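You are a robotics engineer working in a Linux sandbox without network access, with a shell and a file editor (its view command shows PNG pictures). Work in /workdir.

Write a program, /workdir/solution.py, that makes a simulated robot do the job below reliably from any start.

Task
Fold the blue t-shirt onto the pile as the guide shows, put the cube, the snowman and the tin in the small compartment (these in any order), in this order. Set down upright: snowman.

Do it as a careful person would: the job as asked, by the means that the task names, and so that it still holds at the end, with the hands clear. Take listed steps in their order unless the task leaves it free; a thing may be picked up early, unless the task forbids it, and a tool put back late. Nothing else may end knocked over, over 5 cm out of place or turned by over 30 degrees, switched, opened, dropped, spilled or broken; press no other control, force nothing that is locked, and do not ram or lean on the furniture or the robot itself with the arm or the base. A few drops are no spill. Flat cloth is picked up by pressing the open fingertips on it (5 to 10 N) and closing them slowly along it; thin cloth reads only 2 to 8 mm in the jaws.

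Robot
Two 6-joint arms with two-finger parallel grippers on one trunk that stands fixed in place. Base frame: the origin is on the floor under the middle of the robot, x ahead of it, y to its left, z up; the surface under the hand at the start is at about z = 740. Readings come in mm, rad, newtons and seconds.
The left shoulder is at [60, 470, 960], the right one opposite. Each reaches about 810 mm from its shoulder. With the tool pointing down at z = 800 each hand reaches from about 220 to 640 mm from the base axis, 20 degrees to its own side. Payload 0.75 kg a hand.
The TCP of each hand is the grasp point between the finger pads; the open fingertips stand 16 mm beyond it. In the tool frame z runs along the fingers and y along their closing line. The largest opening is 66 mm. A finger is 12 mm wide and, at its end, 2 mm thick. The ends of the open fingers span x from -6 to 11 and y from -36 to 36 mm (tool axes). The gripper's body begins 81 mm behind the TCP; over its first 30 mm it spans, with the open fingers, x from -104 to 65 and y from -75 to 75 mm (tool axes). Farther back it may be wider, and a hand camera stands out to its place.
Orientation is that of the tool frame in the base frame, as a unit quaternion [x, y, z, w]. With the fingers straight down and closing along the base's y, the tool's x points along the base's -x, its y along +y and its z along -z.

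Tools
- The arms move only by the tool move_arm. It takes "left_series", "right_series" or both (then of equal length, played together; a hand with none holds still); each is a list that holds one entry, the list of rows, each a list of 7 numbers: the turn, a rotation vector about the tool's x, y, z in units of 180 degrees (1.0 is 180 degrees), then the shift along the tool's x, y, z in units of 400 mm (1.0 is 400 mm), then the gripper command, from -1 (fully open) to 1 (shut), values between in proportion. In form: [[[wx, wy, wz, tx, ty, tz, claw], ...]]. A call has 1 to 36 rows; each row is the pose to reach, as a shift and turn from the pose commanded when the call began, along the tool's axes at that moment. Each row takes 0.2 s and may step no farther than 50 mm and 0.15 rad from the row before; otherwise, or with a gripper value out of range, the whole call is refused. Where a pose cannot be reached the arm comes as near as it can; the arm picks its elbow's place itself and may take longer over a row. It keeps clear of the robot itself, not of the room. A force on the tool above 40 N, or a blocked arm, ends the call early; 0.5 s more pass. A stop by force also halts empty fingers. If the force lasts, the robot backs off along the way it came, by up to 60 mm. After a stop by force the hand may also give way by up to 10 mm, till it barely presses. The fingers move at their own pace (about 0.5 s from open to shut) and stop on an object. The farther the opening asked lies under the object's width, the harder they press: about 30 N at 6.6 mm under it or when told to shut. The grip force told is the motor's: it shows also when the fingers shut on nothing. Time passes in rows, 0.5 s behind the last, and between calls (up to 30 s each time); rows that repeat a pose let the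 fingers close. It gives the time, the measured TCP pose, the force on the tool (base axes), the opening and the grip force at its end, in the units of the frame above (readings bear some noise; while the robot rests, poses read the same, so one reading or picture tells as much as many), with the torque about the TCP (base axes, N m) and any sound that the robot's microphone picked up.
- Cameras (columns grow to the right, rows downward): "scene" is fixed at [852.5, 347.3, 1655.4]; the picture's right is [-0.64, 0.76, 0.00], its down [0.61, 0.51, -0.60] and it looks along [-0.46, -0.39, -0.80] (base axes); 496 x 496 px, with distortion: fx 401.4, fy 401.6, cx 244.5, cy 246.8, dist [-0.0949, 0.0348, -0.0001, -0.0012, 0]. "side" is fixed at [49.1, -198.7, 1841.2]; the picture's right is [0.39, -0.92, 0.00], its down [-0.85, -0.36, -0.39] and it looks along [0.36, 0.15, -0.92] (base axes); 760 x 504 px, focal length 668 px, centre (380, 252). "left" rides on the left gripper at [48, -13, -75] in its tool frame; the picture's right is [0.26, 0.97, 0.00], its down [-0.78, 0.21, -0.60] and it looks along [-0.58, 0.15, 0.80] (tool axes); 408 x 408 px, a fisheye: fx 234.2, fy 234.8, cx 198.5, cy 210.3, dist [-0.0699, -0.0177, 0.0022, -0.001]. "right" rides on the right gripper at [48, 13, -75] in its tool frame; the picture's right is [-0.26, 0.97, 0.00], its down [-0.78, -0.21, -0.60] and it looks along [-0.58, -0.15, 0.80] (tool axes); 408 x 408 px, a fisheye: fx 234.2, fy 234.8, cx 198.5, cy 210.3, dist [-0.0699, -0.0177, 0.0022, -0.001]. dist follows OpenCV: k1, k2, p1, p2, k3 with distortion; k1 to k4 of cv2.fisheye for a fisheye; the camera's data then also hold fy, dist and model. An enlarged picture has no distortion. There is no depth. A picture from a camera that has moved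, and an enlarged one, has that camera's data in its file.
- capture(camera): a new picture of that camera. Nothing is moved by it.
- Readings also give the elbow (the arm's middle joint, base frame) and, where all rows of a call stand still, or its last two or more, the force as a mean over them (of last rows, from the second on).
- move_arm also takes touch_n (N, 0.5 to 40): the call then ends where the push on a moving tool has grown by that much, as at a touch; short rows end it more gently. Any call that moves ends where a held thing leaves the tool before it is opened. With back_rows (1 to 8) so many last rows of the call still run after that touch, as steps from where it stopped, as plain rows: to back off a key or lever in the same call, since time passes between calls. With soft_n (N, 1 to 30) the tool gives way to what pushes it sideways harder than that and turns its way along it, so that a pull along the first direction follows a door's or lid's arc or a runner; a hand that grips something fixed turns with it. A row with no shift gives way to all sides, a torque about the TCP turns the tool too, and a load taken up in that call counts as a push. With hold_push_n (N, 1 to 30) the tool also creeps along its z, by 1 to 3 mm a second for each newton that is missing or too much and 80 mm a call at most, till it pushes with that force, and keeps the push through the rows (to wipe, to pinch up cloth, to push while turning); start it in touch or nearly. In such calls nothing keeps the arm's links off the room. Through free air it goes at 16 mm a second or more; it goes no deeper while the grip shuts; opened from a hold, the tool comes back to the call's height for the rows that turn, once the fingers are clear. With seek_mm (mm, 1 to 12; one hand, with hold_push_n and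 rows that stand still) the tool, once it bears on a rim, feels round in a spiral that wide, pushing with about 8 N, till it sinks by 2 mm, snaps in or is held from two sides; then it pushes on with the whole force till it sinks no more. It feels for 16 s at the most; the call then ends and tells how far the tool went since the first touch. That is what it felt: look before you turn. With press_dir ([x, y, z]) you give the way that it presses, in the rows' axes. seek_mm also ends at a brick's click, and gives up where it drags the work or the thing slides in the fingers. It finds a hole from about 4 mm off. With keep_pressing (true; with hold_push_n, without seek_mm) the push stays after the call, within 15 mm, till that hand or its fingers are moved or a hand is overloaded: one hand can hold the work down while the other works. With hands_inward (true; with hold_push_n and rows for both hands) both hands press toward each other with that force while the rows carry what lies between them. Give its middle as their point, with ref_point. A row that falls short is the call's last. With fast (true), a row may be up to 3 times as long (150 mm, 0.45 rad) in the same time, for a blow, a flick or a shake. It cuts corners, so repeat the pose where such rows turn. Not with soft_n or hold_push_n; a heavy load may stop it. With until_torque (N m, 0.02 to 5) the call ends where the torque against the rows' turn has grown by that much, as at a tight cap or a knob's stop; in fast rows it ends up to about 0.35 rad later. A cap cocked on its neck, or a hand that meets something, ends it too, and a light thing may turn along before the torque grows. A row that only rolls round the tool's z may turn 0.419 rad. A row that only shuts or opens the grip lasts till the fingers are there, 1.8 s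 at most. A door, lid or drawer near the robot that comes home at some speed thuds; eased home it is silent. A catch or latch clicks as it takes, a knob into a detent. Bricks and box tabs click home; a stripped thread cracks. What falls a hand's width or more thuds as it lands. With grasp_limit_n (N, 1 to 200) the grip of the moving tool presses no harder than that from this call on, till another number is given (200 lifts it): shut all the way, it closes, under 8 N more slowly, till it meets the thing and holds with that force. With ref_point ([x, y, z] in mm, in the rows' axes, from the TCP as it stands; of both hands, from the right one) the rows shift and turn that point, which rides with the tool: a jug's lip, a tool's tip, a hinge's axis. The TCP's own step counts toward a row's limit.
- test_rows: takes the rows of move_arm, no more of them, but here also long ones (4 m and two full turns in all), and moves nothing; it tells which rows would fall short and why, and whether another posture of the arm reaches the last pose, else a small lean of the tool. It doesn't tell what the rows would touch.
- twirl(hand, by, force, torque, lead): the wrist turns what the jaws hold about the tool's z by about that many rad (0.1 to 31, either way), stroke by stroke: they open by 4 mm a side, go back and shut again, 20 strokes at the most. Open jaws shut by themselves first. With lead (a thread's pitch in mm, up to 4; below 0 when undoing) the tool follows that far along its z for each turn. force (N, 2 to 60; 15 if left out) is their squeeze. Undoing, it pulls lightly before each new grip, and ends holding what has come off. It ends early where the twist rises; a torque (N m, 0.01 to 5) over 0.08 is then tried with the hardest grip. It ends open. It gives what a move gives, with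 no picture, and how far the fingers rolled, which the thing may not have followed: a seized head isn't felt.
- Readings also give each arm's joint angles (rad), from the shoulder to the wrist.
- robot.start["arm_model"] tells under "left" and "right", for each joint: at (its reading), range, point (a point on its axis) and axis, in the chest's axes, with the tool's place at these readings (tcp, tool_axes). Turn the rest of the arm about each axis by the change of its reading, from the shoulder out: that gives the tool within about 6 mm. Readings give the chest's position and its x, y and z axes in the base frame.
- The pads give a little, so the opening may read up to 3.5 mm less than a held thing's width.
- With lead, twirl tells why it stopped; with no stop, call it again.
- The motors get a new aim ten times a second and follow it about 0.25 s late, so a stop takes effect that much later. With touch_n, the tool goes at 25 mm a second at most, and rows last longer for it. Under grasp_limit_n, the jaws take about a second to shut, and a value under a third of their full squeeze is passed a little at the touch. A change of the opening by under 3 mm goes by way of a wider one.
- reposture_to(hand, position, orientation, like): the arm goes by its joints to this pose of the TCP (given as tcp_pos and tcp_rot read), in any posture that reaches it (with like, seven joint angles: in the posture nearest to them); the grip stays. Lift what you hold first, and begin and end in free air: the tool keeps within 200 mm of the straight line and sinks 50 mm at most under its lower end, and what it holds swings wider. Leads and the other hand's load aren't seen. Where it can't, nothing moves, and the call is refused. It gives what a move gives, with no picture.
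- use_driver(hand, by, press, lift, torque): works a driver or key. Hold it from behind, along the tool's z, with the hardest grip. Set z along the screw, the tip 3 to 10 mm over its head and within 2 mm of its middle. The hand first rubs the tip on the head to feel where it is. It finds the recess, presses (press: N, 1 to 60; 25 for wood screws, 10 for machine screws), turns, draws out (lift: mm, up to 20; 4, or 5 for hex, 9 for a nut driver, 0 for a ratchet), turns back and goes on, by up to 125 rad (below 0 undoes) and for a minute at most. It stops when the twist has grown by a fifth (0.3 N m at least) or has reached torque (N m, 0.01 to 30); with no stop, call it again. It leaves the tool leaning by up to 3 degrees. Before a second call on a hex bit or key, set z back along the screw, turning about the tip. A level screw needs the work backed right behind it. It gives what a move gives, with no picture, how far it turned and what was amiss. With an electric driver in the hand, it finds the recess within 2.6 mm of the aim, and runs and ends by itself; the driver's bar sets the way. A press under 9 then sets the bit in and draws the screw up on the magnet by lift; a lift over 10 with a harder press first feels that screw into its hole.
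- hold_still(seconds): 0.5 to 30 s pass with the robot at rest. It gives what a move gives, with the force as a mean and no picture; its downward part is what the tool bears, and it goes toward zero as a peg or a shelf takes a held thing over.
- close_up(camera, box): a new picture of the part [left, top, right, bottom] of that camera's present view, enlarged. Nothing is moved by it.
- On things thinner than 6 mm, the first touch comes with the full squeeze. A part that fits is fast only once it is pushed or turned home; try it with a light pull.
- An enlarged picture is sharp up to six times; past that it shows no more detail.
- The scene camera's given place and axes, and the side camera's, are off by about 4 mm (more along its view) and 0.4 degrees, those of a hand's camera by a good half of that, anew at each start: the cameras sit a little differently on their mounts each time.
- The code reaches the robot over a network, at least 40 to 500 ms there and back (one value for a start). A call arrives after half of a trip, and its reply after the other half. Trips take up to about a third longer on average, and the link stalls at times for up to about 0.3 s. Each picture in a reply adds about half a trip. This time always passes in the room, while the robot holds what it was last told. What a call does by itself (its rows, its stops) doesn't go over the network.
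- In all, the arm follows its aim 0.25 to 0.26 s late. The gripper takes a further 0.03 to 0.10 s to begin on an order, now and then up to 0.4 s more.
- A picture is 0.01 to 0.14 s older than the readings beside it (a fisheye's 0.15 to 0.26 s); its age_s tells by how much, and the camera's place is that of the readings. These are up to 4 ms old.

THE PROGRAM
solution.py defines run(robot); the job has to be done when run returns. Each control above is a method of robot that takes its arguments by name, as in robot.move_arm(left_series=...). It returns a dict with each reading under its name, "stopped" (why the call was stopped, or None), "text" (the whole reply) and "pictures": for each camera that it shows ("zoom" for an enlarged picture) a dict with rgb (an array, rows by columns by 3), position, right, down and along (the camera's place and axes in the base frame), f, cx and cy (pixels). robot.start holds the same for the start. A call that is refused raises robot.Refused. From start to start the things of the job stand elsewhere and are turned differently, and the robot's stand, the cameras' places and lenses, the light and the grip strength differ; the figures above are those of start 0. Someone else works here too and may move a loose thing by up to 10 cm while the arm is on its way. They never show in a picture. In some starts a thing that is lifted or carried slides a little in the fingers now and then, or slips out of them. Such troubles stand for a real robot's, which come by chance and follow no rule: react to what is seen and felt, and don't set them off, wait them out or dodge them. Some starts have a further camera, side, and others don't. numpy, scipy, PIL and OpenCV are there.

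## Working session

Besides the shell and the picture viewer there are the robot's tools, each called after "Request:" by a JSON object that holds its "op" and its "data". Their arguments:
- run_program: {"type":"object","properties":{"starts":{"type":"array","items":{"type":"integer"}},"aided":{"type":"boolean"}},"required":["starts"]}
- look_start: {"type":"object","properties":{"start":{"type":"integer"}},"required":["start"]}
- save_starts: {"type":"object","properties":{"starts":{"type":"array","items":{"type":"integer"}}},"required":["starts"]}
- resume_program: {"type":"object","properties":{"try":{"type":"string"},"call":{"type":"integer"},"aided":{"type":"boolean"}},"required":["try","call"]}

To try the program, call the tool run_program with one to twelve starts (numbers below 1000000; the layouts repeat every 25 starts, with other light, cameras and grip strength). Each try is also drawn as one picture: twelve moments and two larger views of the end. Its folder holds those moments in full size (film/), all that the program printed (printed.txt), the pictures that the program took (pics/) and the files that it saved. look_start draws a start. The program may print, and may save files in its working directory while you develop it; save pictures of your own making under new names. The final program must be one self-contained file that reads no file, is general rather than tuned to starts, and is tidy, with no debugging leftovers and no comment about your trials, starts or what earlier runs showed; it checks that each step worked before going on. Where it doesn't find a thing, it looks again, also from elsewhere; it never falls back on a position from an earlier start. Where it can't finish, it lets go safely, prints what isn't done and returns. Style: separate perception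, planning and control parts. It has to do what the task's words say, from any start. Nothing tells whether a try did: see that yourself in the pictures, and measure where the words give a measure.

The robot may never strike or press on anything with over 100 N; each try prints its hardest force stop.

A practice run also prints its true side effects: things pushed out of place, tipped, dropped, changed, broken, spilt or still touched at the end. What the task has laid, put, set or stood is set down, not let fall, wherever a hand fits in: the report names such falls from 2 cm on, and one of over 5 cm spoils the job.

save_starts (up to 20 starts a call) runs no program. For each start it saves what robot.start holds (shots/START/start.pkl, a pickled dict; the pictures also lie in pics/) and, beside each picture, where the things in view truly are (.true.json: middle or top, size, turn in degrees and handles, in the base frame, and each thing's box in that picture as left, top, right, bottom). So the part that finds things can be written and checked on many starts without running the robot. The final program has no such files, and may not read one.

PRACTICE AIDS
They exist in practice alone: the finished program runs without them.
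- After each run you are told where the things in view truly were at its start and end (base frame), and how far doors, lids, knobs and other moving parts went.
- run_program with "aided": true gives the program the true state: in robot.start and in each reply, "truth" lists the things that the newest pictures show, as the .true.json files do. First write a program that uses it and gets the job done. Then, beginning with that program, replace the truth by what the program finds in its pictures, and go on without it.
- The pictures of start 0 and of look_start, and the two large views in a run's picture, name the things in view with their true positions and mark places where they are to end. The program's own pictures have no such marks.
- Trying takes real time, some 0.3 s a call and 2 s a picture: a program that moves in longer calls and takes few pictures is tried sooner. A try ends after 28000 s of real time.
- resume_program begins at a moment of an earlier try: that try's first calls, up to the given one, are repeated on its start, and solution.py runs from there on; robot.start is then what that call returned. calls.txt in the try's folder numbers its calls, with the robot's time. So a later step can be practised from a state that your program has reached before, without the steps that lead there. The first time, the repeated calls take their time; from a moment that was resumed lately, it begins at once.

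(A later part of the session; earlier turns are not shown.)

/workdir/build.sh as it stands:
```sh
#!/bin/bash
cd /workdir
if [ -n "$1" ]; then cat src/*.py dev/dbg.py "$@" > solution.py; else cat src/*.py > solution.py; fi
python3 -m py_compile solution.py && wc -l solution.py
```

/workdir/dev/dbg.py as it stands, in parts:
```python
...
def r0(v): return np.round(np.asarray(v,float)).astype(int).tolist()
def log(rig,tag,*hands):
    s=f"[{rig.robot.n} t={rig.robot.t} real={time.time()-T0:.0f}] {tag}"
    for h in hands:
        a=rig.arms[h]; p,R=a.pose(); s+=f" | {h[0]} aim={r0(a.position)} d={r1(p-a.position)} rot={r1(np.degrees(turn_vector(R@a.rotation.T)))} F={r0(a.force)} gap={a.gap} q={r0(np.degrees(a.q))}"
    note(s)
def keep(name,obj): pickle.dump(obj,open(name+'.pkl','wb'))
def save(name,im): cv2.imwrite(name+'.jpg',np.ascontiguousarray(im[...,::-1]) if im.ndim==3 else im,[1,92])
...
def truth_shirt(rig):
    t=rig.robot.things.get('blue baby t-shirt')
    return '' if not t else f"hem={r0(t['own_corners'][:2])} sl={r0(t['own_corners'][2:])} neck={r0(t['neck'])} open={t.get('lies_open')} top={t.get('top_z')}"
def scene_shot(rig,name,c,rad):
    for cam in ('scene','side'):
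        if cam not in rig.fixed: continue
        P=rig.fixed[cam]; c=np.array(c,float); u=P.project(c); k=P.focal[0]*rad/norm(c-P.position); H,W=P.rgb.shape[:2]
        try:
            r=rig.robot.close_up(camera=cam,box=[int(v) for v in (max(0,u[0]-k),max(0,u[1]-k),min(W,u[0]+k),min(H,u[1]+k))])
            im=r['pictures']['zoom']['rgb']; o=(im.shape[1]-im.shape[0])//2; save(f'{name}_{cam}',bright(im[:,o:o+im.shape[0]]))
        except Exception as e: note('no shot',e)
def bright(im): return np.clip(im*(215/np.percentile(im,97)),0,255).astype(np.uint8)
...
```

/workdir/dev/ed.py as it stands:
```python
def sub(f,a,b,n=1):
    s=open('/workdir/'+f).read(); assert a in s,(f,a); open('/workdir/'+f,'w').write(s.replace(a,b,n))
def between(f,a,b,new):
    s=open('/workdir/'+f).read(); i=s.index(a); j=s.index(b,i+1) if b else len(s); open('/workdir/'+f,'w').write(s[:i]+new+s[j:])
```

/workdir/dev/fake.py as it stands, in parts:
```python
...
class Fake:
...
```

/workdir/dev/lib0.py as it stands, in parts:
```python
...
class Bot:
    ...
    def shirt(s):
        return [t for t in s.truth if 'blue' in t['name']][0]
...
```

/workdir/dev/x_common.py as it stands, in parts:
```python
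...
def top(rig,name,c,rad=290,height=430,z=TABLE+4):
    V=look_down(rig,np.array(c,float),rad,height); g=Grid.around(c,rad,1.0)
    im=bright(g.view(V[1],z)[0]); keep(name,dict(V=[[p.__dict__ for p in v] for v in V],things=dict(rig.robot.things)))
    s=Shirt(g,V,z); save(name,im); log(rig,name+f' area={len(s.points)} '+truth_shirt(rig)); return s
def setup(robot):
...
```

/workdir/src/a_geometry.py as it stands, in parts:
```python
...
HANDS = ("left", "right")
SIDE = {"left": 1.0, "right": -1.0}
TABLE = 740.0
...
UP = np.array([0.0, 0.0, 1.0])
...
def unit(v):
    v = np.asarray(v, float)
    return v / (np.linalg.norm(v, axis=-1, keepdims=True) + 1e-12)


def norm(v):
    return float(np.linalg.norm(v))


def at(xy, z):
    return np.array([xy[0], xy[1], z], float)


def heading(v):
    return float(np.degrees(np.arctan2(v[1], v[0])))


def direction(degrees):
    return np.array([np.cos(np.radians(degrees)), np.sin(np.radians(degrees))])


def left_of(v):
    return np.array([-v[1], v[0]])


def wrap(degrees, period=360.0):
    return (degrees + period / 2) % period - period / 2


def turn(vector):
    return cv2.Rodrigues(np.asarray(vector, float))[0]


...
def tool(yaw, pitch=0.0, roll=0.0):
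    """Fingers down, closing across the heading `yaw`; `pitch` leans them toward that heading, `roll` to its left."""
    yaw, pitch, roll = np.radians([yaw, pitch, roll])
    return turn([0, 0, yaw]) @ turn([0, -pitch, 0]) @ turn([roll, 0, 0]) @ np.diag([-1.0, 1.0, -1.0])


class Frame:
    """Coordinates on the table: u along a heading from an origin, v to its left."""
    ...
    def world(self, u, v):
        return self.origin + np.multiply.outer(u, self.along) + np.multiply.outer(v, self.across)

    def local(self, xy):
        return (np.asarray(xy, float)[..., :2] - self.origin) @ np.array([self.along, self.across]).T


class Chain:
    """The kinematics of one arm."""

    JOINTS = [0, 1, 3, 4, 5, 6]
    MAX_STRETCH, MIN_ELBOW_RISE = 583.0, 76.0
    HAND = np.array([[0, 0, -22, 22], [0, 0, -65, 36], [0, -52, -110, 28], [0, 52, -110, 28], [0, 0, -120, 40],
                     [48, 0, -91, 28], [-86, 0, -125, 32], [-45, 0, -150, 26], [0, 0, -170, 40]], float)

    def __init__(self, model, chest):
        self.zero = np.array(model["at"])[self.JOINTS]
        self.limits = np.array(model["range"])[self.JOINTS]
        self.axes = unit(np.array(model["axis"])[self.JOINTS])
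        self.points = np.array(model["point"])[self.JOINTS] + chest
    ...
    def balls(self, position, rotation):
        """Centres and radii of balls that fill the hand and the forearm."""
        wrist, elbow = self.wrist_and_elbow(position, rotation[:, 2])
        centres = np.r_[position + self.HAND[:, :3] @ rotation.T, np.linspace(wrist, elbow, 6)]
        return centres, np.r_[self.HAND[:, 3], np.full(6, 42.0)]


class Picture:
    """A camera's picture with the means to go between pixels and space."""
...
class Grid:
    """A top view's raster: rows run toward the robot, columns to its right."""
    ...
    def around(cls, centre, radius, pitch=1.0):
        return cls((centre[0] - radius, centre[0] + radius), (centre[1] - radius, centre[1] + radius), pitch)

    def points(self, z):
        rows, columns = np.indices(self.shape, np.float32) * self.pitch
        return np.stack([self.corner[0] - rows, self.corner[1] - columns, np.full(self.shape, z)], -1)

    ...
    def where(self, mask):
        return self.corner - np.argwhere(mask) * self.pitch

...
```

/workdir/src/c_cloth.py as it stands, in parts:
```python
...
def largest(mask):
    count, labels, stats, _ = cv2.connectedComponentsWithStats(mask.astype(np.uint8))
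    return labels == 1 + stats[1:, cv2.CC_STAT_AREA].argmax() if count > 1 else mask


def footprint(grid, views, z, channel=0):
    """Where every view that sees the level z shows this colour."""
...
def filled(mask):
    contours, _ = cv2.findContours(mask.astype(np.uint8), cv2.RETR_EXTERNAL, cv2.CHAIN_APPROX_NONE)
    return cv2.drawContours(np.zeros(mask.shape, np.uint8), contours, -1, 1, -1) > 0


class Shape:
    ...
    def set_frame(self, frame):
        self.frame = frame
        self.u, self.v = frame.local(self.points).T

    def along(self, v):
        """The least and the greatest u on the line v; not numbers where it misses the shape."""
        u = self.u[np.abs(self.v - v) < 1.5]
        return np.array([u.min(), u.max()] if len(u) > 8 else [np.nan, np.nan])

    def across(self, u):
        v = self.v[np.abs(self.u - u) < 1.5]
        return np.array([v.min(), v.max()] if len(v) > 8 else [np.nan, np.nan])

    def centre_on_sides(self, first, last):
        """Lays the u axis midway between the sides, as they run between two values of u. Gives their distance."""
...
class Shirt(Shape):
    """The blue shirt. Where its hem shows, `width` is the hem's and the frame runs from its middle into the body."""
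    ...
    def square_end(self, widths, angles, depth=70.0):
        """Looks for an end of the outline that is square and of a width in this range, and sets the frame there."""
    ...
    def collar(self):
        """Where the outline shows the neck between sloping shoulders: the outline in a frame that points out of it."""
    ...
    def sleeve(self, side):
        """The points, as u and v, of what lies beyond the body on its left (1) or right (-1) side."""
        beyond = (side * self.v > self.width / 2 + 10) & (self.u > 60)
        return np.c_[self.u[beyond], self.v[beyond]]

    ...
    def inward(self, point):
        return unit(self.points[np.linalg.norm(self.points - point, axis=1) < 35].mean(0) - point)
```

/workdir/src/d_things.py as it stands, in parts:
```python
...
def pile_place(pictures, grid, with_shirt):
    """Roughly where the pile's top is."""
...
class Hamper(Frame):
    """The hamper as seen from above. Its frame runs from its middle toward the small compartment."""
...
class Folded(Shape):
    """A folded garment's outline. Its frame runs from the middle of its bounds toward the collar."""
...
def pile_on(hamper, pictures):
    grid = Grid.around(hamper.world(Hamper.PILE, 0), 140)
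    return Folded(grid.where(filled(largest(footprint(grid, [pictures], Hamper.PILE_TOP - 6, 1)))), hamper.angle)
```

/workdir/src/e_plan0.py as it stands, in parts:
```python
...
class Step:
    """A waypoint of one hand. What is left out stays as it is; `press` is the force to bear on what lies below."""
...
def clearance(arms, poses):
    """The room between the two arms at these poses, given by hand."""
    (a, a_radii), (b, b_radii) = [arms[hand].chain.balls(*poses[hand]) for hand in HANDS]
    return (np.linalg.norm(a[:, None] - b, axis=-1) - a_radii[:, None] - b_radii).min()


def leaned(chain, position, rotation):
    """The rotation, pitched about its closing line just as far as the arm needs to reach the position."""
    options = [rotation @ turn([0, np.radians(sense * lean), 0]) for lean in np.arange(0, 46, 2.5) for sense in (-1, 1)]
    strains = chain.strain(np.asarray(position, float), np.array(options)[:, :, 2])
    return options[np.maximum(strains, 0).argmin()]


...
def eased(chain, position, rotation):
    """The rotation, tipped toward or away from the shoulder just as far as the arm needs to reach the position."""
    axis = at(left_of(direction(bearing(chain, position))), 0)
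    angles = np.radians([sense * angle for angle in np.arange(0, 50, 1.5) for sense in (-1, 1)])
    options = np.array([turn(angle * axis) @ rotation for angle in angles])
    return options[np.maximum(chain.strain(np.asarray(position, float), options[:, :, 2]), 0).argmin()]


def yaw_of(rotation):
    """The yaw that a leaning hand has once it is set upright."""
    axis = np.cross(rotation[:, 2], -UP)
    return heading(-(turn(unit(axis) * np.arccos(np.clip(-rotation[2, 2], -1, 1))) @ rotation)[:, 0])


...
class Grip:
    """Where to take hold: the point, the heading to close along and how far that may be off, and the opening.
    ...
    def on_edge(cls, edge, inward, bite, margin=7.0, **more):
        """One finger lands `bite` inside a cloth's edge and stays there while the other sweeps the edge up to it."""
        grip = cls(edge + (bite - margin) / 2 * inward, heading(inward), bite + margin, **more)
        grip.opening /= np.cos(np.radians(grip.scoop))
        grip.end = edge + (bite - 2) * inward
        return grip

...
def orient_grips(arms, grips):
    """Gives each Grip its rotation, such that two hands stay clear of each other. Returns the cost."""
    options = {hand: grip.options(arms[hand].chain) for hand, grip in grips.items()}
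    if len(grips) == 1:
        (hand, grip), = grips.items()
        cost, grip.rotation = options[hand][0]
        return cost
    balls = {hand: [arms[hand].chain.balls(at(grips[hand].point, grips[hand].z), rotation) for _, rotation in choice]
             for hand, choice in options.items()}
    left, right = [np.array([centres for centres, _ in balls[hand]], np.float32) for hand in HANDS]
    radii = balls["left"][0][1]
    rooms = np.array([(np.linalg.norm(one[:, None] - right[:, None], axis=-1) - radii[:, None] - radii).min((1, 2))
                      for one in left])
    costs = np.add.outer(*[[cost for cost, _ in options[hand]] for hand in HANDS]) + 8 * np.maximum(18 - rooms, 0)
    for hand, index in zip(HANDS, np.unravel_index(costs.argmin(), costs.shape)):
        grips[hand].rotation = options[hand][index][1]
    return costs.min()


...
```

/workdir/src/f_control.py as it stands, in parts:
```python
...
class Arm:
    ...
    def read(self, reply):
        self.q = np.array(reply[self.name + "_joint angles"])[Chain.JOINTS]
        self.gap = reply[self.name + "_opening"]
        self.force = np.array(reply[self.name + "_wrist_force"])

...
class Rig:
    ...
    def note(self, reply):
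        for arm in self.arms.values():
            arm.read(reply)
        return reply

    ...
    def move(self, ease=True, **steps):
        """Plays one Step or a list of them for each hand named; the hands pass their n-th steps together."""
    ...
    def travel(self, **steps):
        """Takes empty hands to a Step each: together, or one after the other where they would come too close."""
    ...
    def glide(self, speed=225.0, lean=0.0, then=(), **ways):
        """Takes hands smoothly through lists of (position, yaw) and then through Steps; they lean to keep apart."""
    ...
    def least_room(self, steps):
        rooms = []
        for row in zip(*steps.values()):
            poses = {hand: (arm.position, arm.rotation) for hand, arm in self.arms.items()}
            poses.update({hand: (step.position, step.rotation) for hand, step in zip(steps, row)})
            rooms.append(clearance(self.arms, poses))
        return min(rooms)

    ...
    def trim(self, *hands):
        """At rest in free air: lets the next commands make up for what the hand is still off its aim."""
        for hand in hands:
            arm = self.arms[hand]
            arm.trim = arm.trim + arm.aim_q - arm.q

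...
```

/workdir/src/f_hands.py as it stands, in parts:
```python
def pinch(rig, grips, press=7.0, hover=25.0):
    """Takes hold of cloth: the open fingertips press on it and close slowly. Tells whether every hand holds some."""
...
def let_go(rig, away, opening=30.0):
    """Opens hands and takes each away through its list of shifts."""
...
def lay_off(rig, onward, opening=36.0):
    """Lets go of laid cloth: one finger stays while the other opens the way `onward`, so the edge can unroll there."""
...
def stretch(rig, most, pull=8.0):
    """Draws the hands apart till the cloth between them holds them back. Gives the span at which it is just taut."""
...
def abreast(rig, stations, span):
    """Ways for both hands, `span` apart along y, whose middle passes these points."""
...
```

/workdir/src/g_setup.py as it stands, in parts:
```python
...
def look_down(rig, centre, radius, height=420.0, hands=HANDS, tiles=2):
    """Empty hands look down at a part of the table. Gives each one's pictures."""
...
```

```bash
cd /workdir; python3 - <<'E'
exec(open('dev/ed.py').read())
sub('src/a_geometry.py','583.0, 76.0','583.0, 86.0')
E
cat > dev/e14.py <<'E'
def by_sleeves(rig,shirt,near,y0,tag,variant):
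    tips=shirt.tips(); c=shirt.points.mean(0); tip,inw=max(tips,key=lambda t:norm(t[0]-c)-0.25*(t[0]-c)[1]); x=near+150
    if len(shirt.points)>55000: tip,inw=max(tips,key=lambda t:-0.8*t[0][0]-t[0][1] if t[0][1]<shirt.points[:,1].min()+55 else -1e9)
    L,R=rig.arms['left'],rig.arms['right']
    rig.move(left=Step([330,380+y0,1000],tool(-30,30)))
    if not pinch(rig,dict(right=Grip(tip+15*inw,heading(inw)+90,46,30)),hover=45): return let_go(rig,dict(right=[60*UP]))
    rig.glide(right=[(R.position+90*UP,yaw_of(R.rotation)),([x,y0,1050],50),([x-20,y0+130,1190],60),([x-20,y0+170,1080],60),([x,y0+50,1030],55),([x,y0-230,950],35)])
    c=np.array([x,y0+40.]); V=look_down(rig,c,170,330,('left',),1); s=Shirt(Grid.around(c,170),V); tip=s.points[s.points[:,1].argmax()]; inw=s.inward(tip)
    pinch(rig,dict(left=Grip(tip+13*inw,heading(inw)+90,36,45))); hang_and_lay(rig,near,y0,variant)
def hang_and_lay(rig,near,y0,pull):
    L,R=rig.arms['left'],rig.arms['right']; span=min(norm(L.position-R.position)+30,310)
    rig.glide(lean=15,left=[(L.position+60*UP,yaw_of(L.rotation)),([near+270,y0+span/2,1040],-60)],right=[(R.position+40*UP,35),([near+270,y0-span/2,1040],60)])
    span=stretch(rig,430)
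    rig.glide(lean=15,**abreast(rig,[(near+320,y0,990),(near+180,y0,830),(near+50,y0,756)],span))
    if pull is not None:
        p=L.position; y=yaw_of(L.rotation); d=np.array([*pull,0.])
        rig.glide(speed=130,lean=15,left=[(p+0.25*d+30*UP,y),(p+0.7*d+25*UP,y+20),(p+d-4*UP,y+35)])
    let_go(rig,{h:[(0,SIDE[h]*15,60)] for h in HANDS},35)
def sleeve_profile(shirt,side):
    edge=shirt.width/2; vs=np.arange(edge+7,edge+62,2.); us=np.array([shirt.along(side*v)[0] for v in vs]); ok=~np.isnan(us); vs,us=vs[ok],us[ok]
    rise=np.maximum.accumulate(us)-us; k=rise.argmax(); notch=us[:k+1].argmax()
    return rise[k],vs[notch]-edge,shirt.frame.world(us[k],side*vs[k])
def retake(rig,shirt,near,y0):
    grips={}; F=shirt.frame
    for side in (1,-1):
        hand='left' if side*F.across[1]>0 else 'right'; rise,notch,apex=sleeve_profile(shirt,side)
        if rise>5: grips[hand]=Grip.on_edge(apex,shirt.inward(apex),15,slack=15)
        else:
            sl=shirt.sleeve(side); tip=F.world(*sl[(sl[:,0]+0.7*side*sl[:,1]).argmax()]); inw=shirt.inward(tip); grips[hand]=Grip(tip+13*inw,heading(inw)+90,36,45)
    if not pinch(rig,grips): return let_go(rig,{h:[60*UP] for h in HANDS})
    hang_and_lay(rig,near,y0,None)
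def by_shoulders(rig,shirt,collar,near,y0,tag):
    grips={}; F=(collar or shirt).frame
    for side in (1,-1):
        hand='left' if side*F.across[1]>0 else 'right'
        if collar:
            v=side*(112 if hand=='left' else 128); grips[hand]=Grip.on_edge(F.world(collar.along(v)[1],v),direction(F.angle+180+side*25),14,slack=20)
        else:
            rise,notch,_=sleeve_profile(shirt,side); v=side*(shirt.width/2+(12 if rise>3 else 17)); p=F.world(shirt.along(v)[0],v)
            slope=(shirt.along(v+side*8)[0]-shirt.along(v-side*4)[0])/12; inw=unit(F.along-side*F.across*np.clip(slope,-0.3,0.35))
            grips[hand]=Grip.on_edge(p,inw,14 if rise>3 else 17,slack=15)
    if not pinch(rig,grips): return let_go(rig,{h:[60*UP] for h in HANDS})
    L,R=rig.arms['left'],rig.arms['right']; span=min(norm(L.position-R.position),265)
    ways=abreast(rig,[(near+100,y0,1000),(near+5,y0,1100)],span)
    rig.glide(lean=15 if collar else 0,**{h:[(rig.arms[h].position+50*UP,yaw_of(rig.arms[h].rotation))]+w for h,w in ways.items()})
    span=stretch(rig,span+50,6)
    rig.glide(lean=15 if collar else 0,**abreast(rig,[(near-25,y0,1060),(near+60,y0,1000),(near+190,y0,830),(near+(290 if collar else 280),y0,750)],span))
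    lay_off(rig,{h:np.array([1.,0]) for h in HANDS},28)
def arc(rig,hand,start,end,height,count=8,over=0,twist=np.zeros(3)):
    arm=rig.arms[hand]; steps=[]
    for a in np.arange(1,count+1)/count*np.pi:
        p=start+(end-start)*(1-np.cos(a))/2+(UP*height+over*at(unit((end-start)[:2]),0))*np.sin(a); steps.append(Step(p,eased(arm.chain,p,turn(twist*a/np.pi)@arm.rotation),speed=150))
    return steps
def side_fold(rig,shirt,F,side,variant,layer):
    shirt.set_frame(F); same='left' if side>0 else 'right'; other='right' if side>0 else 'left'; inward=-side*F.across; k=(1+side)//2; line=81
    axis=at(left_of(inward),0)*np.pi/180; u=max(26,284-F.origin[0]) if variant<2 else 24
    hem=Grip.on_edge(F.world(u,shirt.across(u)[k]),inward,14,slack=10,scoop=(0,-15,20,20)[variant])
    sl=shirt.sleeve(side); tip=sl[(side*sl[:,1]).argmax()]; u=tip[0]-14
    cuff=Grip.on_edge(F.world(u,shirt.across(u)[k]),inward,18,slack=10,scoop=22)
    for grips in ([{same:cuff,other:hem}] if variant<2 else [{same:cuff},{same:hem}]):
        pinch(rig,grips); steps={}
        for h,g in grips.items():
            r=side*F.local(g.end)[1]-line; end=at(g.end+inward*(2*r-4),TABLE+(11 if g is hem else 12+layer)); start=at(g.end,TABLE+3)
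            if g is hem: steps[h]=arc(rig,h,start,end,(42,42,42,34)[variant],8,(28,28,28,12)[variant],axis*(25,0,40,45)[variant])
            else: steps[h]=arc(rig,h,start,end,0.58*r)
        rig.move(**steps); log(rig,'folded',*grips)
        lay_off(rig,{h:inward for h in grips},32)
def far_grips(shirt,bite,v0=70):
    F=shirt.frame; return {h:Grip.on_edge(F.world(shirt.along(SIDE[h]*v0)[1],SIDE[h]*v0),direction(F.angle+180+SIDE[h]*30),bite,slack=10) for h in HANDS}
def length_fold(rig,shirt,collar_over):
    F=shirt.frame; ways={}; fold=shirt.length-178+6
    if collar_over: grips=far_grips(shirt,18)
    else: grips={h:Grip.on_edge(F.world(shirt.along(SIDE[h]*58)[0],SIDE[h]*58),F.along,20,slack=10) for h in HANDS}
    pinch(rig,grips)
    for h,g in grips.items():
        u,v=F.local(g.end); target=2*fold-u
        ways[h]=arc(rig,h,at(g.end,TABLE+3),at(F.world(target,v),TABLE+20),95,12,0,UP*np.radians(-SIDE[h]*50 if collar_over else 0))
    rig.move(**ways); log(rig,'length',*HANDS); scene_shot(rig,'length',[*F.world(100 if collar_over else 230,0),760],170)
    lay_off(rig,{h:F.along*(-1 if collar_over else 1) for h in HANDS})
def see_hamper(rig,guess,name,with_shirt=False):
    V=look_down(rig,np.array(guess),215,400,('right',),1); keep(name,dict(V=[[p.__dict__ for p in v] for v in V],things=dict(rig.robot.things)))
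    g=Grid.around(guess,220,0.8); save(name,bright(g.view(V[0],790 if with_shirt else 764)[0]))
    H=Hamper(V[0],pile_place(V[0],Grid.around(guess,230,2.0),with_shirt)); H.views=V[0]; log(rig,f'{name} {r0(H.origin)} {H.angle:.1f} c={H.contrast:.2f}'); return H
def slide(rig,H,poses):
    R=rig.arms['right']; total=poses[-1][2]-H.angle
    options=[H.angle-90,H.angle+90]; yaw=min(options,key=lambda y:max(abs(wrap(y-20)),abs(wrap(y-20)+total)))
    p=H.world(Hamper.DIVIDER,0); rot=leaned(R.chain,at(p,750),tool(yaw))
    rig.travel(right=Step(at(p,850),rot,22)); rig.move(right=Step(at(p,785),speed=150)); rig.trim('right')
    rig.move(right=[Step(at(p,751),speed=70),Step(opening=0,seconds=0.8)]); log(rig,'rim','right')
    last=np.array([*H.origin,H.angle]); steps=[]
    for pose in np.array(poses,float):
        n=int(max(norm(pose[:2]-last[:2])/18,abs(pose[2]-last[2])/7,1))+1
        for q in np.linspace(last,pose,n+1)[1:]: steps.append(Step(at(Frame(q,q[2]).world(Hamper.DIVIDER,0),752),turn(UP*np.radians(q[2]-H.angle))@rot))
        last=pose
    rig.move(right=steps); log(rig,'slid','right'); R.trim=np.zeros(6); let_go(rig,dict(right=[70*UP]),20)
def transfer(rig,shirt,P,collar_over,variant):
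    F=shirt.frame; length=np.ptp(shirt.u)
    if not collar_over: grips=far_grips(shirt,(36,27,36)[variant]); pivot=np.median([shirt.along(v)[0] for v in (-30,0,30)]); sense=1
    else:
        grips={}; pivot=np.median([shirt.along(v)[1] for v in (-30,0,30)]); sense=-1
        for h in HANDS:
            v=SIDE[h]*(56,56,68)[variant]; grips[h]=Grip.on_edge(F.world(shirt.along(v)[0],v),direction(F.angle-SIDE[h]*(0,0,35)[variant]),(34,26,32)[variant],10,slack=5,scoop=(0,15,30)[variant])
    pinch(rig,grips,hover=35); scene_shot(rig,'t_pinch',at(F.world(pivot+sense*90,0),760),150)
    arms=rig.arms; ways={h:[] for h in HANDS}; down={h:[] for h in HANDS}; spin=wrap(P.angle-F.angle-180)
    def add(w,h,p,share,turned):
        offset=wrap(grips[h].closing-F.angle,180); rot=turn(UP*np.radians(turned-(0 if collar_over else 1.6*offset*share)))@arms[h].rotation; w[h].append(Step(p,eased(arms[h].chain,p,rot),speed=140))
    r=np.mean([abs(F.local(g.end)[0]-pivot) for g in grips.values()]); top=Hamper.PILE_TOP; high=top+r+22; edge=-length/2
    for h,g in grips.items():
        v=F.local(g.end)[1]
        for a in np.radians([15,30,45,60,75,90]): add(ways,h,at(F.world(pivot+sense*(r*np.cos(a)-4*a),v),TABLE+5+(r-5)*np.sin(a)),a/np.pi,0)
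        a,b=at(F.world(pivot-sense*8,v),high),at(P.world(edge+4,-v),high)
        for u in np.linspace(0,1,6): add(ways,h,a+(b-a)*u,0.5,spin*u)
        for a in np.radians([80,65,50,35,20,8,0]): add(down,h,at(P.world(edge+r*np.cos(a),-v),top+14+(r-12)*np.sin(a)),1-a/np.pi,spin)
    note('room',r0([rig.least_room(ways),rig.least_room(down)]),'r',r0([r,length]))
    rig.move(**ways); log(rig,'over '+truth_shirt(rig),*HANDS); scene_shot(rig,'t_over',at(P.world(edge,0),high-80),150)
    rig.move(**down); log(rig,'laid',*HANDS); scene_shot(rig,'t_laid',at(P.origin,800),150)
    lay_off(rig,{h:direction(P.angle+SIDE[h]*-1*(abs(wrap(grips[h].closing-F.angle,180))*(1 if collar_over else 0.6))) for h in HANDS},44)
def main(robot):
    rig=setup(robot); near=max(rig.edge+22,254); y0=0; c=[near+170,y0]; n=rig.number//25%4*3+[3,20,22].index(rig.number%25)
    unfold,sides,over,carry=n%3,n%4,n//2%2,n//4; note('variants',unfold,sides,over,carry); pull=(None,(130,-10),(100,0))[unfold]
    for k in range(7):
        s=top(rig,f'top{k}',c); hem=len(s.points)>48000 and s.square_end((222,278),range(360)); collar=s.collar()
        sleeves=hem and [len(s.sleeve(i)) for i in (1,-1)]; note('hem',hem and r0([*s.frame.origin,s.frame.angle,s.width,s.length]),sleeves,s.print_shows,bool(collar))
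        if hem and s.length>318 and min(sleeves)>(2600 if k<4 else 1000) and abs(wrap(s.frame.angle))<15: break
        if k==6: return
        try:
            if hem and abs(wrap(s.frame.angle))>140 and min(sleeves)>700:
                pr=[sleeve_profile(s,i)[:2] for i in (1,-1)]; note('profile',r0(pr))
                if any(a>5 and b<20 for a,b in pr): retake(rig,s,near,y0)
                else: by_shoulders(rig,s,None,near,y0,f'g{k}')
            elif collar and abs(wrap(collar.frame.angle))<50 and not(hem and s.length>318): by_shoulders(rig,s,collar,near,y0,f'g{k}')
            else: by_sleeves(rig,s,near,y0,f'g{k}',pull)
        except Halted as e: note('HALT',e); let_go(rig,{h:[60*UP] for h in HANDS})
    F=s.frame; save('flat',cv2.imread(f'top{k}.jpg')[...,::-1])
    side_fold(rig,s,F,1,sides,0); s=top(rig,'side1',c); s.width=250; s.set_frame(F)
    side_fold(rig,s,F,-1,sides,5); s=top(rig,'side2',c); s.set_frame(F); note('sides',[r0(np.nan_to_num(s.across(u))) for u in range(15,310,40)])
    s.centre_on_sides(15,280); F=s.frame; s.length=s.u.max(); length_fold(rig,s,over); s=top(rig,'half',c,z=750); s.set_frame(F); note('size',r0([s.u.min(),s.u.max(),s.v.min(),s.v.max()]))
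    t=rig.robot.things['brown gift hamper']['centre']; rig.move(left=Step([330,380,1000],tool(-30,30)))
    H=home=see_hamper(rig,t[:2],'ham0'); edge=s.points[:,1].min(); a=wrap(H.angle); H.angle=a; y=min(H.origin[1],edge-215)
    slide(rig,H,[(405,y,a),(405,y,180)]); H=see_hamper(rig,(405,y),'ham1'); H.angle%=360
    slide(rig,H,[(365,H.origin[1],180),(365,edge-132,180)]); H=see_hamper(rig,(365,edge-132),'ham2'); P=pile_on(H,H.views); note('pile',r0([*H.local(P.frame.origin),P.frame.angle-H.angle,P.length,P.width]))
    s.centre_on_sides(s.u.min()+25,s.u.max()-45); rig.travel(left=Step([400,200,950],tool(-40,20))); transfer(rig,s,Frame(P.frame.origin+3*P.frame.along,P.frame.angle),over,carry)
    rig.move(left=Step([330,380,1000],tool(-30,30))); H=see_hamper(rig,H.origin+(40,0),'ham3',True); H.angle%=360; scene_shot(rig,'t_end',at(P.frame.origin,790),140)
    g=Grid.around(P.frame.origin,140); B=Folded(g.where(filled(largest(footprint(g,[H.views],794)))),P.frame.angle); note('blue',r0([*P.frame.local(B.frame.origin),B.frame.angle-P.frame.angle,B.length,B.width])); note(rig.robot.things['blue baby t-shirt'])
    slide(rig,H,[(405,y,180),(405,y,a),(*home.origin,a)]); see_hamper(rig,home.origin,'ham4',True)
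E
./build.sh dev/x_common.py dev/e14.py
cat > dev/fake2.py <<'E'
# dry run of the cloth steps on saved outlines
import sys; sys.argv=[sys.argv[0],'3']
src=open('/workdir/dev/fake.py').read().split("if 'footprint' in globals()")[0]; exec(src)
def load(f):
    d=pickle.load(open('/workdir/runs/'+f,'rb')); V=[[Picture.__new__(Picture) for p in v] for v in d['V']]
    for v,w in zip(V,d['V']):
        for p,q in zip(v,w): p.__dict__.update(q); p.wood=q.get('wood',np.array([.14,.23]))
    return Shirt(Grid((170,690),(-260,260)),V)
find_edge=lambda rig:250; bright=lambda im:im
rig=setup(Fake()); heap=load('011_start53/top0.pkl'); half=load('013_start72/top1.pkl'); half.square_end((222,278),range(360)); flat=load('013_start3/top2.pkl'); flat.square_end((222,278),range(360)); pleat=load('013_start28/top2.pkl')
import glob
for f in sorted(glob.glob('/workdir/runs/01[23]*/top1.pkl')):
    s=load(f[14:])
    if s.square_end((222,278),range(360)): print(f[14:25],[r0(sleeve_profile(s,i)[:2]) for i in (1,-1)],end='; ')
def view(): look_down(rig,np.array([430,0.]),290,430)
S=Shirt; Shirt=lambda *a:heap; by_sleeves(rig,heap,272,0,'a',(130,-10)); view(); note('retake'); retake(rig,half,272,0); view(); by_shoulders(rig,half,None,272,0,'a'); view(); note('collar'); by_shoulders(rig,pleat,pleat.collar(),272,0,'a'); view()
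d=np.array([258,0])-flat.frame.origin; flat.points=flat.points+d; flat.set_frame(Frame(flat.frame.origin+d,flat.frame.angle))
for v in range(4):
    for side in (1,-1): note('variant',v,side); side_fold(rig,flat,flat.frame,side,v,0); view()
flat.points=flat.points[np.abs(flat.v)<82]; flat.set_frame(flat.frame)
for o in (0,1): note('length',o); length_fold(rig,flat,o); view()
flat.points=flat.points[flat.u>155]; flat.set_frame(flat.frame); rig.robot.things['blue baby t-shirt']={'own_corners':np.zeros((4,3)),'neck':[0,0]}
rig.move(left=Step([330,380,1000],tool(-30,30)))
for t in ((441,-369,5),(533,-410,-4),(499,-397,-26)):
    look_down(rig,np.array(t[:2]),215,400,('right',),1); slide(rig,Frame(t,t[2]),[(405,t[1],t[2]),(405,t[1],180)]); look_down(rig,np.array([405,t[1]]),215,400,('right',),1); slide(rig,Frame((405,t[1]),178),[(365,t[1],180),(365,-214,180)]); look_down(rig,np.array([365,-214]),215,400,('right',),1); slide(rig,Frame((365,-214),180),[(405,t[1],180),(405,t[1],t[2]),t])
for o in (0,1):
    if o: flat.points=flat.frame.world(335-flat.u,flat.v); flat.set_frame(flat.frame)
    for v in range(3): view(); note('transfer',o,v); transfer(rig,flat,Frame((410,-209),181),o,v)
for l in open('log.txt'):
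    print(l.split('|')[0].strip()[:150])
E
python3 dev/fake2.py 2>&1 | grep -v "^\[.*\(folded\|rim\|slid\|laid\|over\|length\)"
```

```text
1436 solution.py
012_start20 [[0, 7], [0, 7]]; 012_start22 [[0, 7], [5, 11]]; 012_start28 [[0, 7], [0, 7]]; 012_start3/ [[1, 33], [2, 29]]; 012_start47 [[0, 7], [7, 9]]; 012_start53 [[0, 21], [9, 7]]; 012_start70 [[0, 37], [7, 13]]; 012_start72 [[1, 41], [10, 7]]; 012_start78 [[0, 25], [5, 15]]; 012_start95 [[2, 21], [3, 11]]; 012_start97 [[0, 7], [2, 27]]; 013_start20 [[0, 37], [3, 19]]; 013_start22 [[0, 39], [1, 19]]; 013_start28 [[0, 43], [9, 7]]; 013_start3/ [[0, 7], [2, 29]]; 013_start45 [[0, 19], [5, 17]]; 013_start47 [[0, 7], [10, 13]]; 013_start53 [[0, 7], [4, 27]]; 013_start70 [[0, 7], [6, 23]]; 013_start72 [[0, 29], [10, 7]]; 013_start78 [[0, 7], [9, 9]]; 013_start95 [[0, 7], [4, 17]]; 013_start97 [[0, 7], [0, 7]]; edge 250
[8 t=14.0 real=4] pinch True yaw86/lean0
[15 t=29.7 real=4] pinch True yaw-91/lean0
[27 t=40.1 real=4] stretch 439
retake
[40 t=59.0 real=5] pinch True yaw10/lean0 yaw-88/lean0
[52 t=70.2 real=5] stretch 439
[64 t=87.2 real=5] pinch True yaw62/lean0 yaw-118/lean0
[70 t=93.6 real=5] stretch 326
collar
[82 t=111.0 real=5] pinch True yaw-58/lean5 yaw72/lean15
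[88 t=117.6 real=5] stretch 289
variant 0 1
[100 t=135.4 real=6] pinch True yaw1/lean22 yaw11/lean40
variant 0 -1
[113 t=155.5 real=6] pinch True yaw1/lean22 yaw-9/lean40
variant 1 1
[126 t=175.6 real=6] pinch True yaw1/lean22 yaw-0/lean16
variant 1 -1
[139 t=195.5 real=7] pinch True yaw1/lean22 yaw1/lean16
variant 2 1
[151 t=212.9 real=7] pinch True yaw1/lean22
[156 t=223.4 real=7] pinch True yaw1/lean20
variant 2 -1
[167 t=237.5 real=7] pinch True yaw1/lean22
[172 t=248.2 real=7] pinch True yaw1/lean20
variant 3 1
[183 t=262.3 real=7] pinch True yaw1/lean22
[188 t=272.8 real=7] pinch True yaw1/lean20
variant 3 -1
[199 t=287.1 real=7] pinch True yaw1/lean22
[204 t=297.8 real=7] pinch True yaw1/lean20
length 0
[216 t=314.4 real=8] pinch True yaw-89/lean25 yaw101/lean30
length 1
[230 t=333.8 real=8] pinch True yaw-59/lean25 yaw61/lean25
!! room 2
!! room 6
transfer 0 0
!! room -4
[327 t=526.1 real=9] pinch True yaw-59/lean25 yaw61/lean25
room [-8, 34] r [133, 179]
transfer 0 1
!! room 4
[346 t=550.6 real=10] pinch True yaw-59/lean25 yaw61/lean25
room [1, 35] r [141, 179]
transfer 0 2
!! room -4
[364 t=573.2 real=10] pinch True yaw-59/lean25 yaw61/lean25
room [-8, 34] r [133, 179]
transfer 1 0
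!! room 7
[383 t=597.7 real=10] pinch True yaw-94/lean25 yaw96/lean30
room [11, 37] r [140, 179]
transfer 1 1
[401 t=621.9 real=11] pinch True yaw-97/lean25 yaw-82/lean21
room [14, 26] r [148, 179]
transfer 1 2
!! left [243, 56, 797] 381 [76, 27, 113, -54, 30, 179] [0, 1, 0, -1, -1, 1]
!! right [271, -71, 794] 381 [74, 28, 113, -59, 32, 174] [0, 1, 0, -1, 0, 1]
!! left [263, 42, 761] 401 [74, 35, 108, -57, 27, 181] [0, 1, -1, 0, 0, 0]
!! right [291, -56, 758] 403 [71, 36, 108, -61, 30, 176] [0, 1, -1, 0, 0, 0]
!! room -3
[419 t=647.3 real=11] pinch True yaw53/lean31 yaw-52/lean31
room [1, 13] r [140, 179]
!! left [457, -158, 979] 574 [64, 52, 49, -66, 26, 178] [0, 1, 0, -3, -1, 4]
```

```bash
cd /workdir; python3 - <<'E'
exec(open('dev/ed.py').read())
sub('src/e_plan0.py','balls(at(grips[hand].point, grips[hand].z), rotation)','balls(at(grips[hand].end, grips[hand].z), rotation)')
sub('src/e_plan0.py','def leaned(chain','''def kept_apart(arms, ways, room=14.0):
    """Tips the hands of two lists of Steps away from each other wherever they would come too close."""
    for pair in zip(*[ways[hand] for hand in HANDS]):
        axis = at(left_of(unit((pair[0].position - pair[1].position)[:2])), 0)
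        for angle in np.radians(np.arange(0, 25, 1.0)):
            poses = {hand: (step.position, turn(SIDE[hand] * angle * axis) @ step.rotation)
                     for hand, step in zip(HANDS, pair)}
            if clearance(arms, poses) > room:
                break
        for hand, step in zip(HANDS, pair):
            step.rotation = poses[hand][1]
    return ways


def leaned(chain''')
f='dev/e14.py'
sub(f,"if rise>5:","if rise>2.5:"); sub(f,"a>5 and b<20","a>2.5 and b<20"); sub(f,"(12 if rise>3 else 17)","(12 if rise>1.5 else 17)"); sub(f,"14 if rise>3 else 17","14 if rise>1.5 else 17")
sub(f,"v0=70","v0=74"); sub(f,"rig.move(**ways); log(rig,'length'","rig.move(**kept_apart(rig.arms,ways)); log(rig,'length'")
sub(f,"note('room',","kept_apart(arms,ways); kept_apart(arms,down); note('room',")
sub(f,"(56,56,68)[variant]","(58,58,68)[variant]"); sub(f,"(0,0,35)[variant]","(0,0,20)[variant]"); sub(f,"scoop=(0,15,30)[variant]","scoop=(0,15,8)[variant]")
E
./build.sh dev/x_common.py dev/e14.py; python3 dev/fake2.py 2>&1 | grep -v "^\[.*\(folded\|rim\|slid\|laid\|over\|length\)" | tail -24
```

```text
1450 solution.py
[199 t=287.1 real=7] pinch True yaw1/lean22
[204 t=297.8 real=7] pinch True yaw1/lean20
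length 0
[216 t=314.4 real=7] pinch True yaw-89/lean25 yaw101/lean30
length 1
[230 t=333.8 real=8] pinch True yaw-59/lean25 yaw61/lean25
transfer 0 0
[328 t=528.4 real=9] pinch True yaw-59/lean20 yaw61/lean35
room [14, 61] r [131, 179]
transfer 0 1
[347 t=552.9 real=9] pinch True yaw-54/lean20 yaw61/lean30
room [15, 47] r [139, 179]
transfer 0 2
[366 t=577.6 real=10] pinch True yaw-59/lean20 yaw61/lean35
room [14, 61] r [131, 179]
transfer 1 0
[385 t=602.1 real=10] pinch True yaw-89/lean25 yaw96/lean30
room [15, 37] r [137, 179]
transfer 1 1
[403 t=626.3 real=10] pinch True yaw-97/lean25 yaw-82/lean21
room [17, 30] r [145, 179]
transfer 1 2
[422 t=653.0 real=11] pinch True yaw-111/lean26 yaw112/lean26
room [19, 40] r [137, 179]
```

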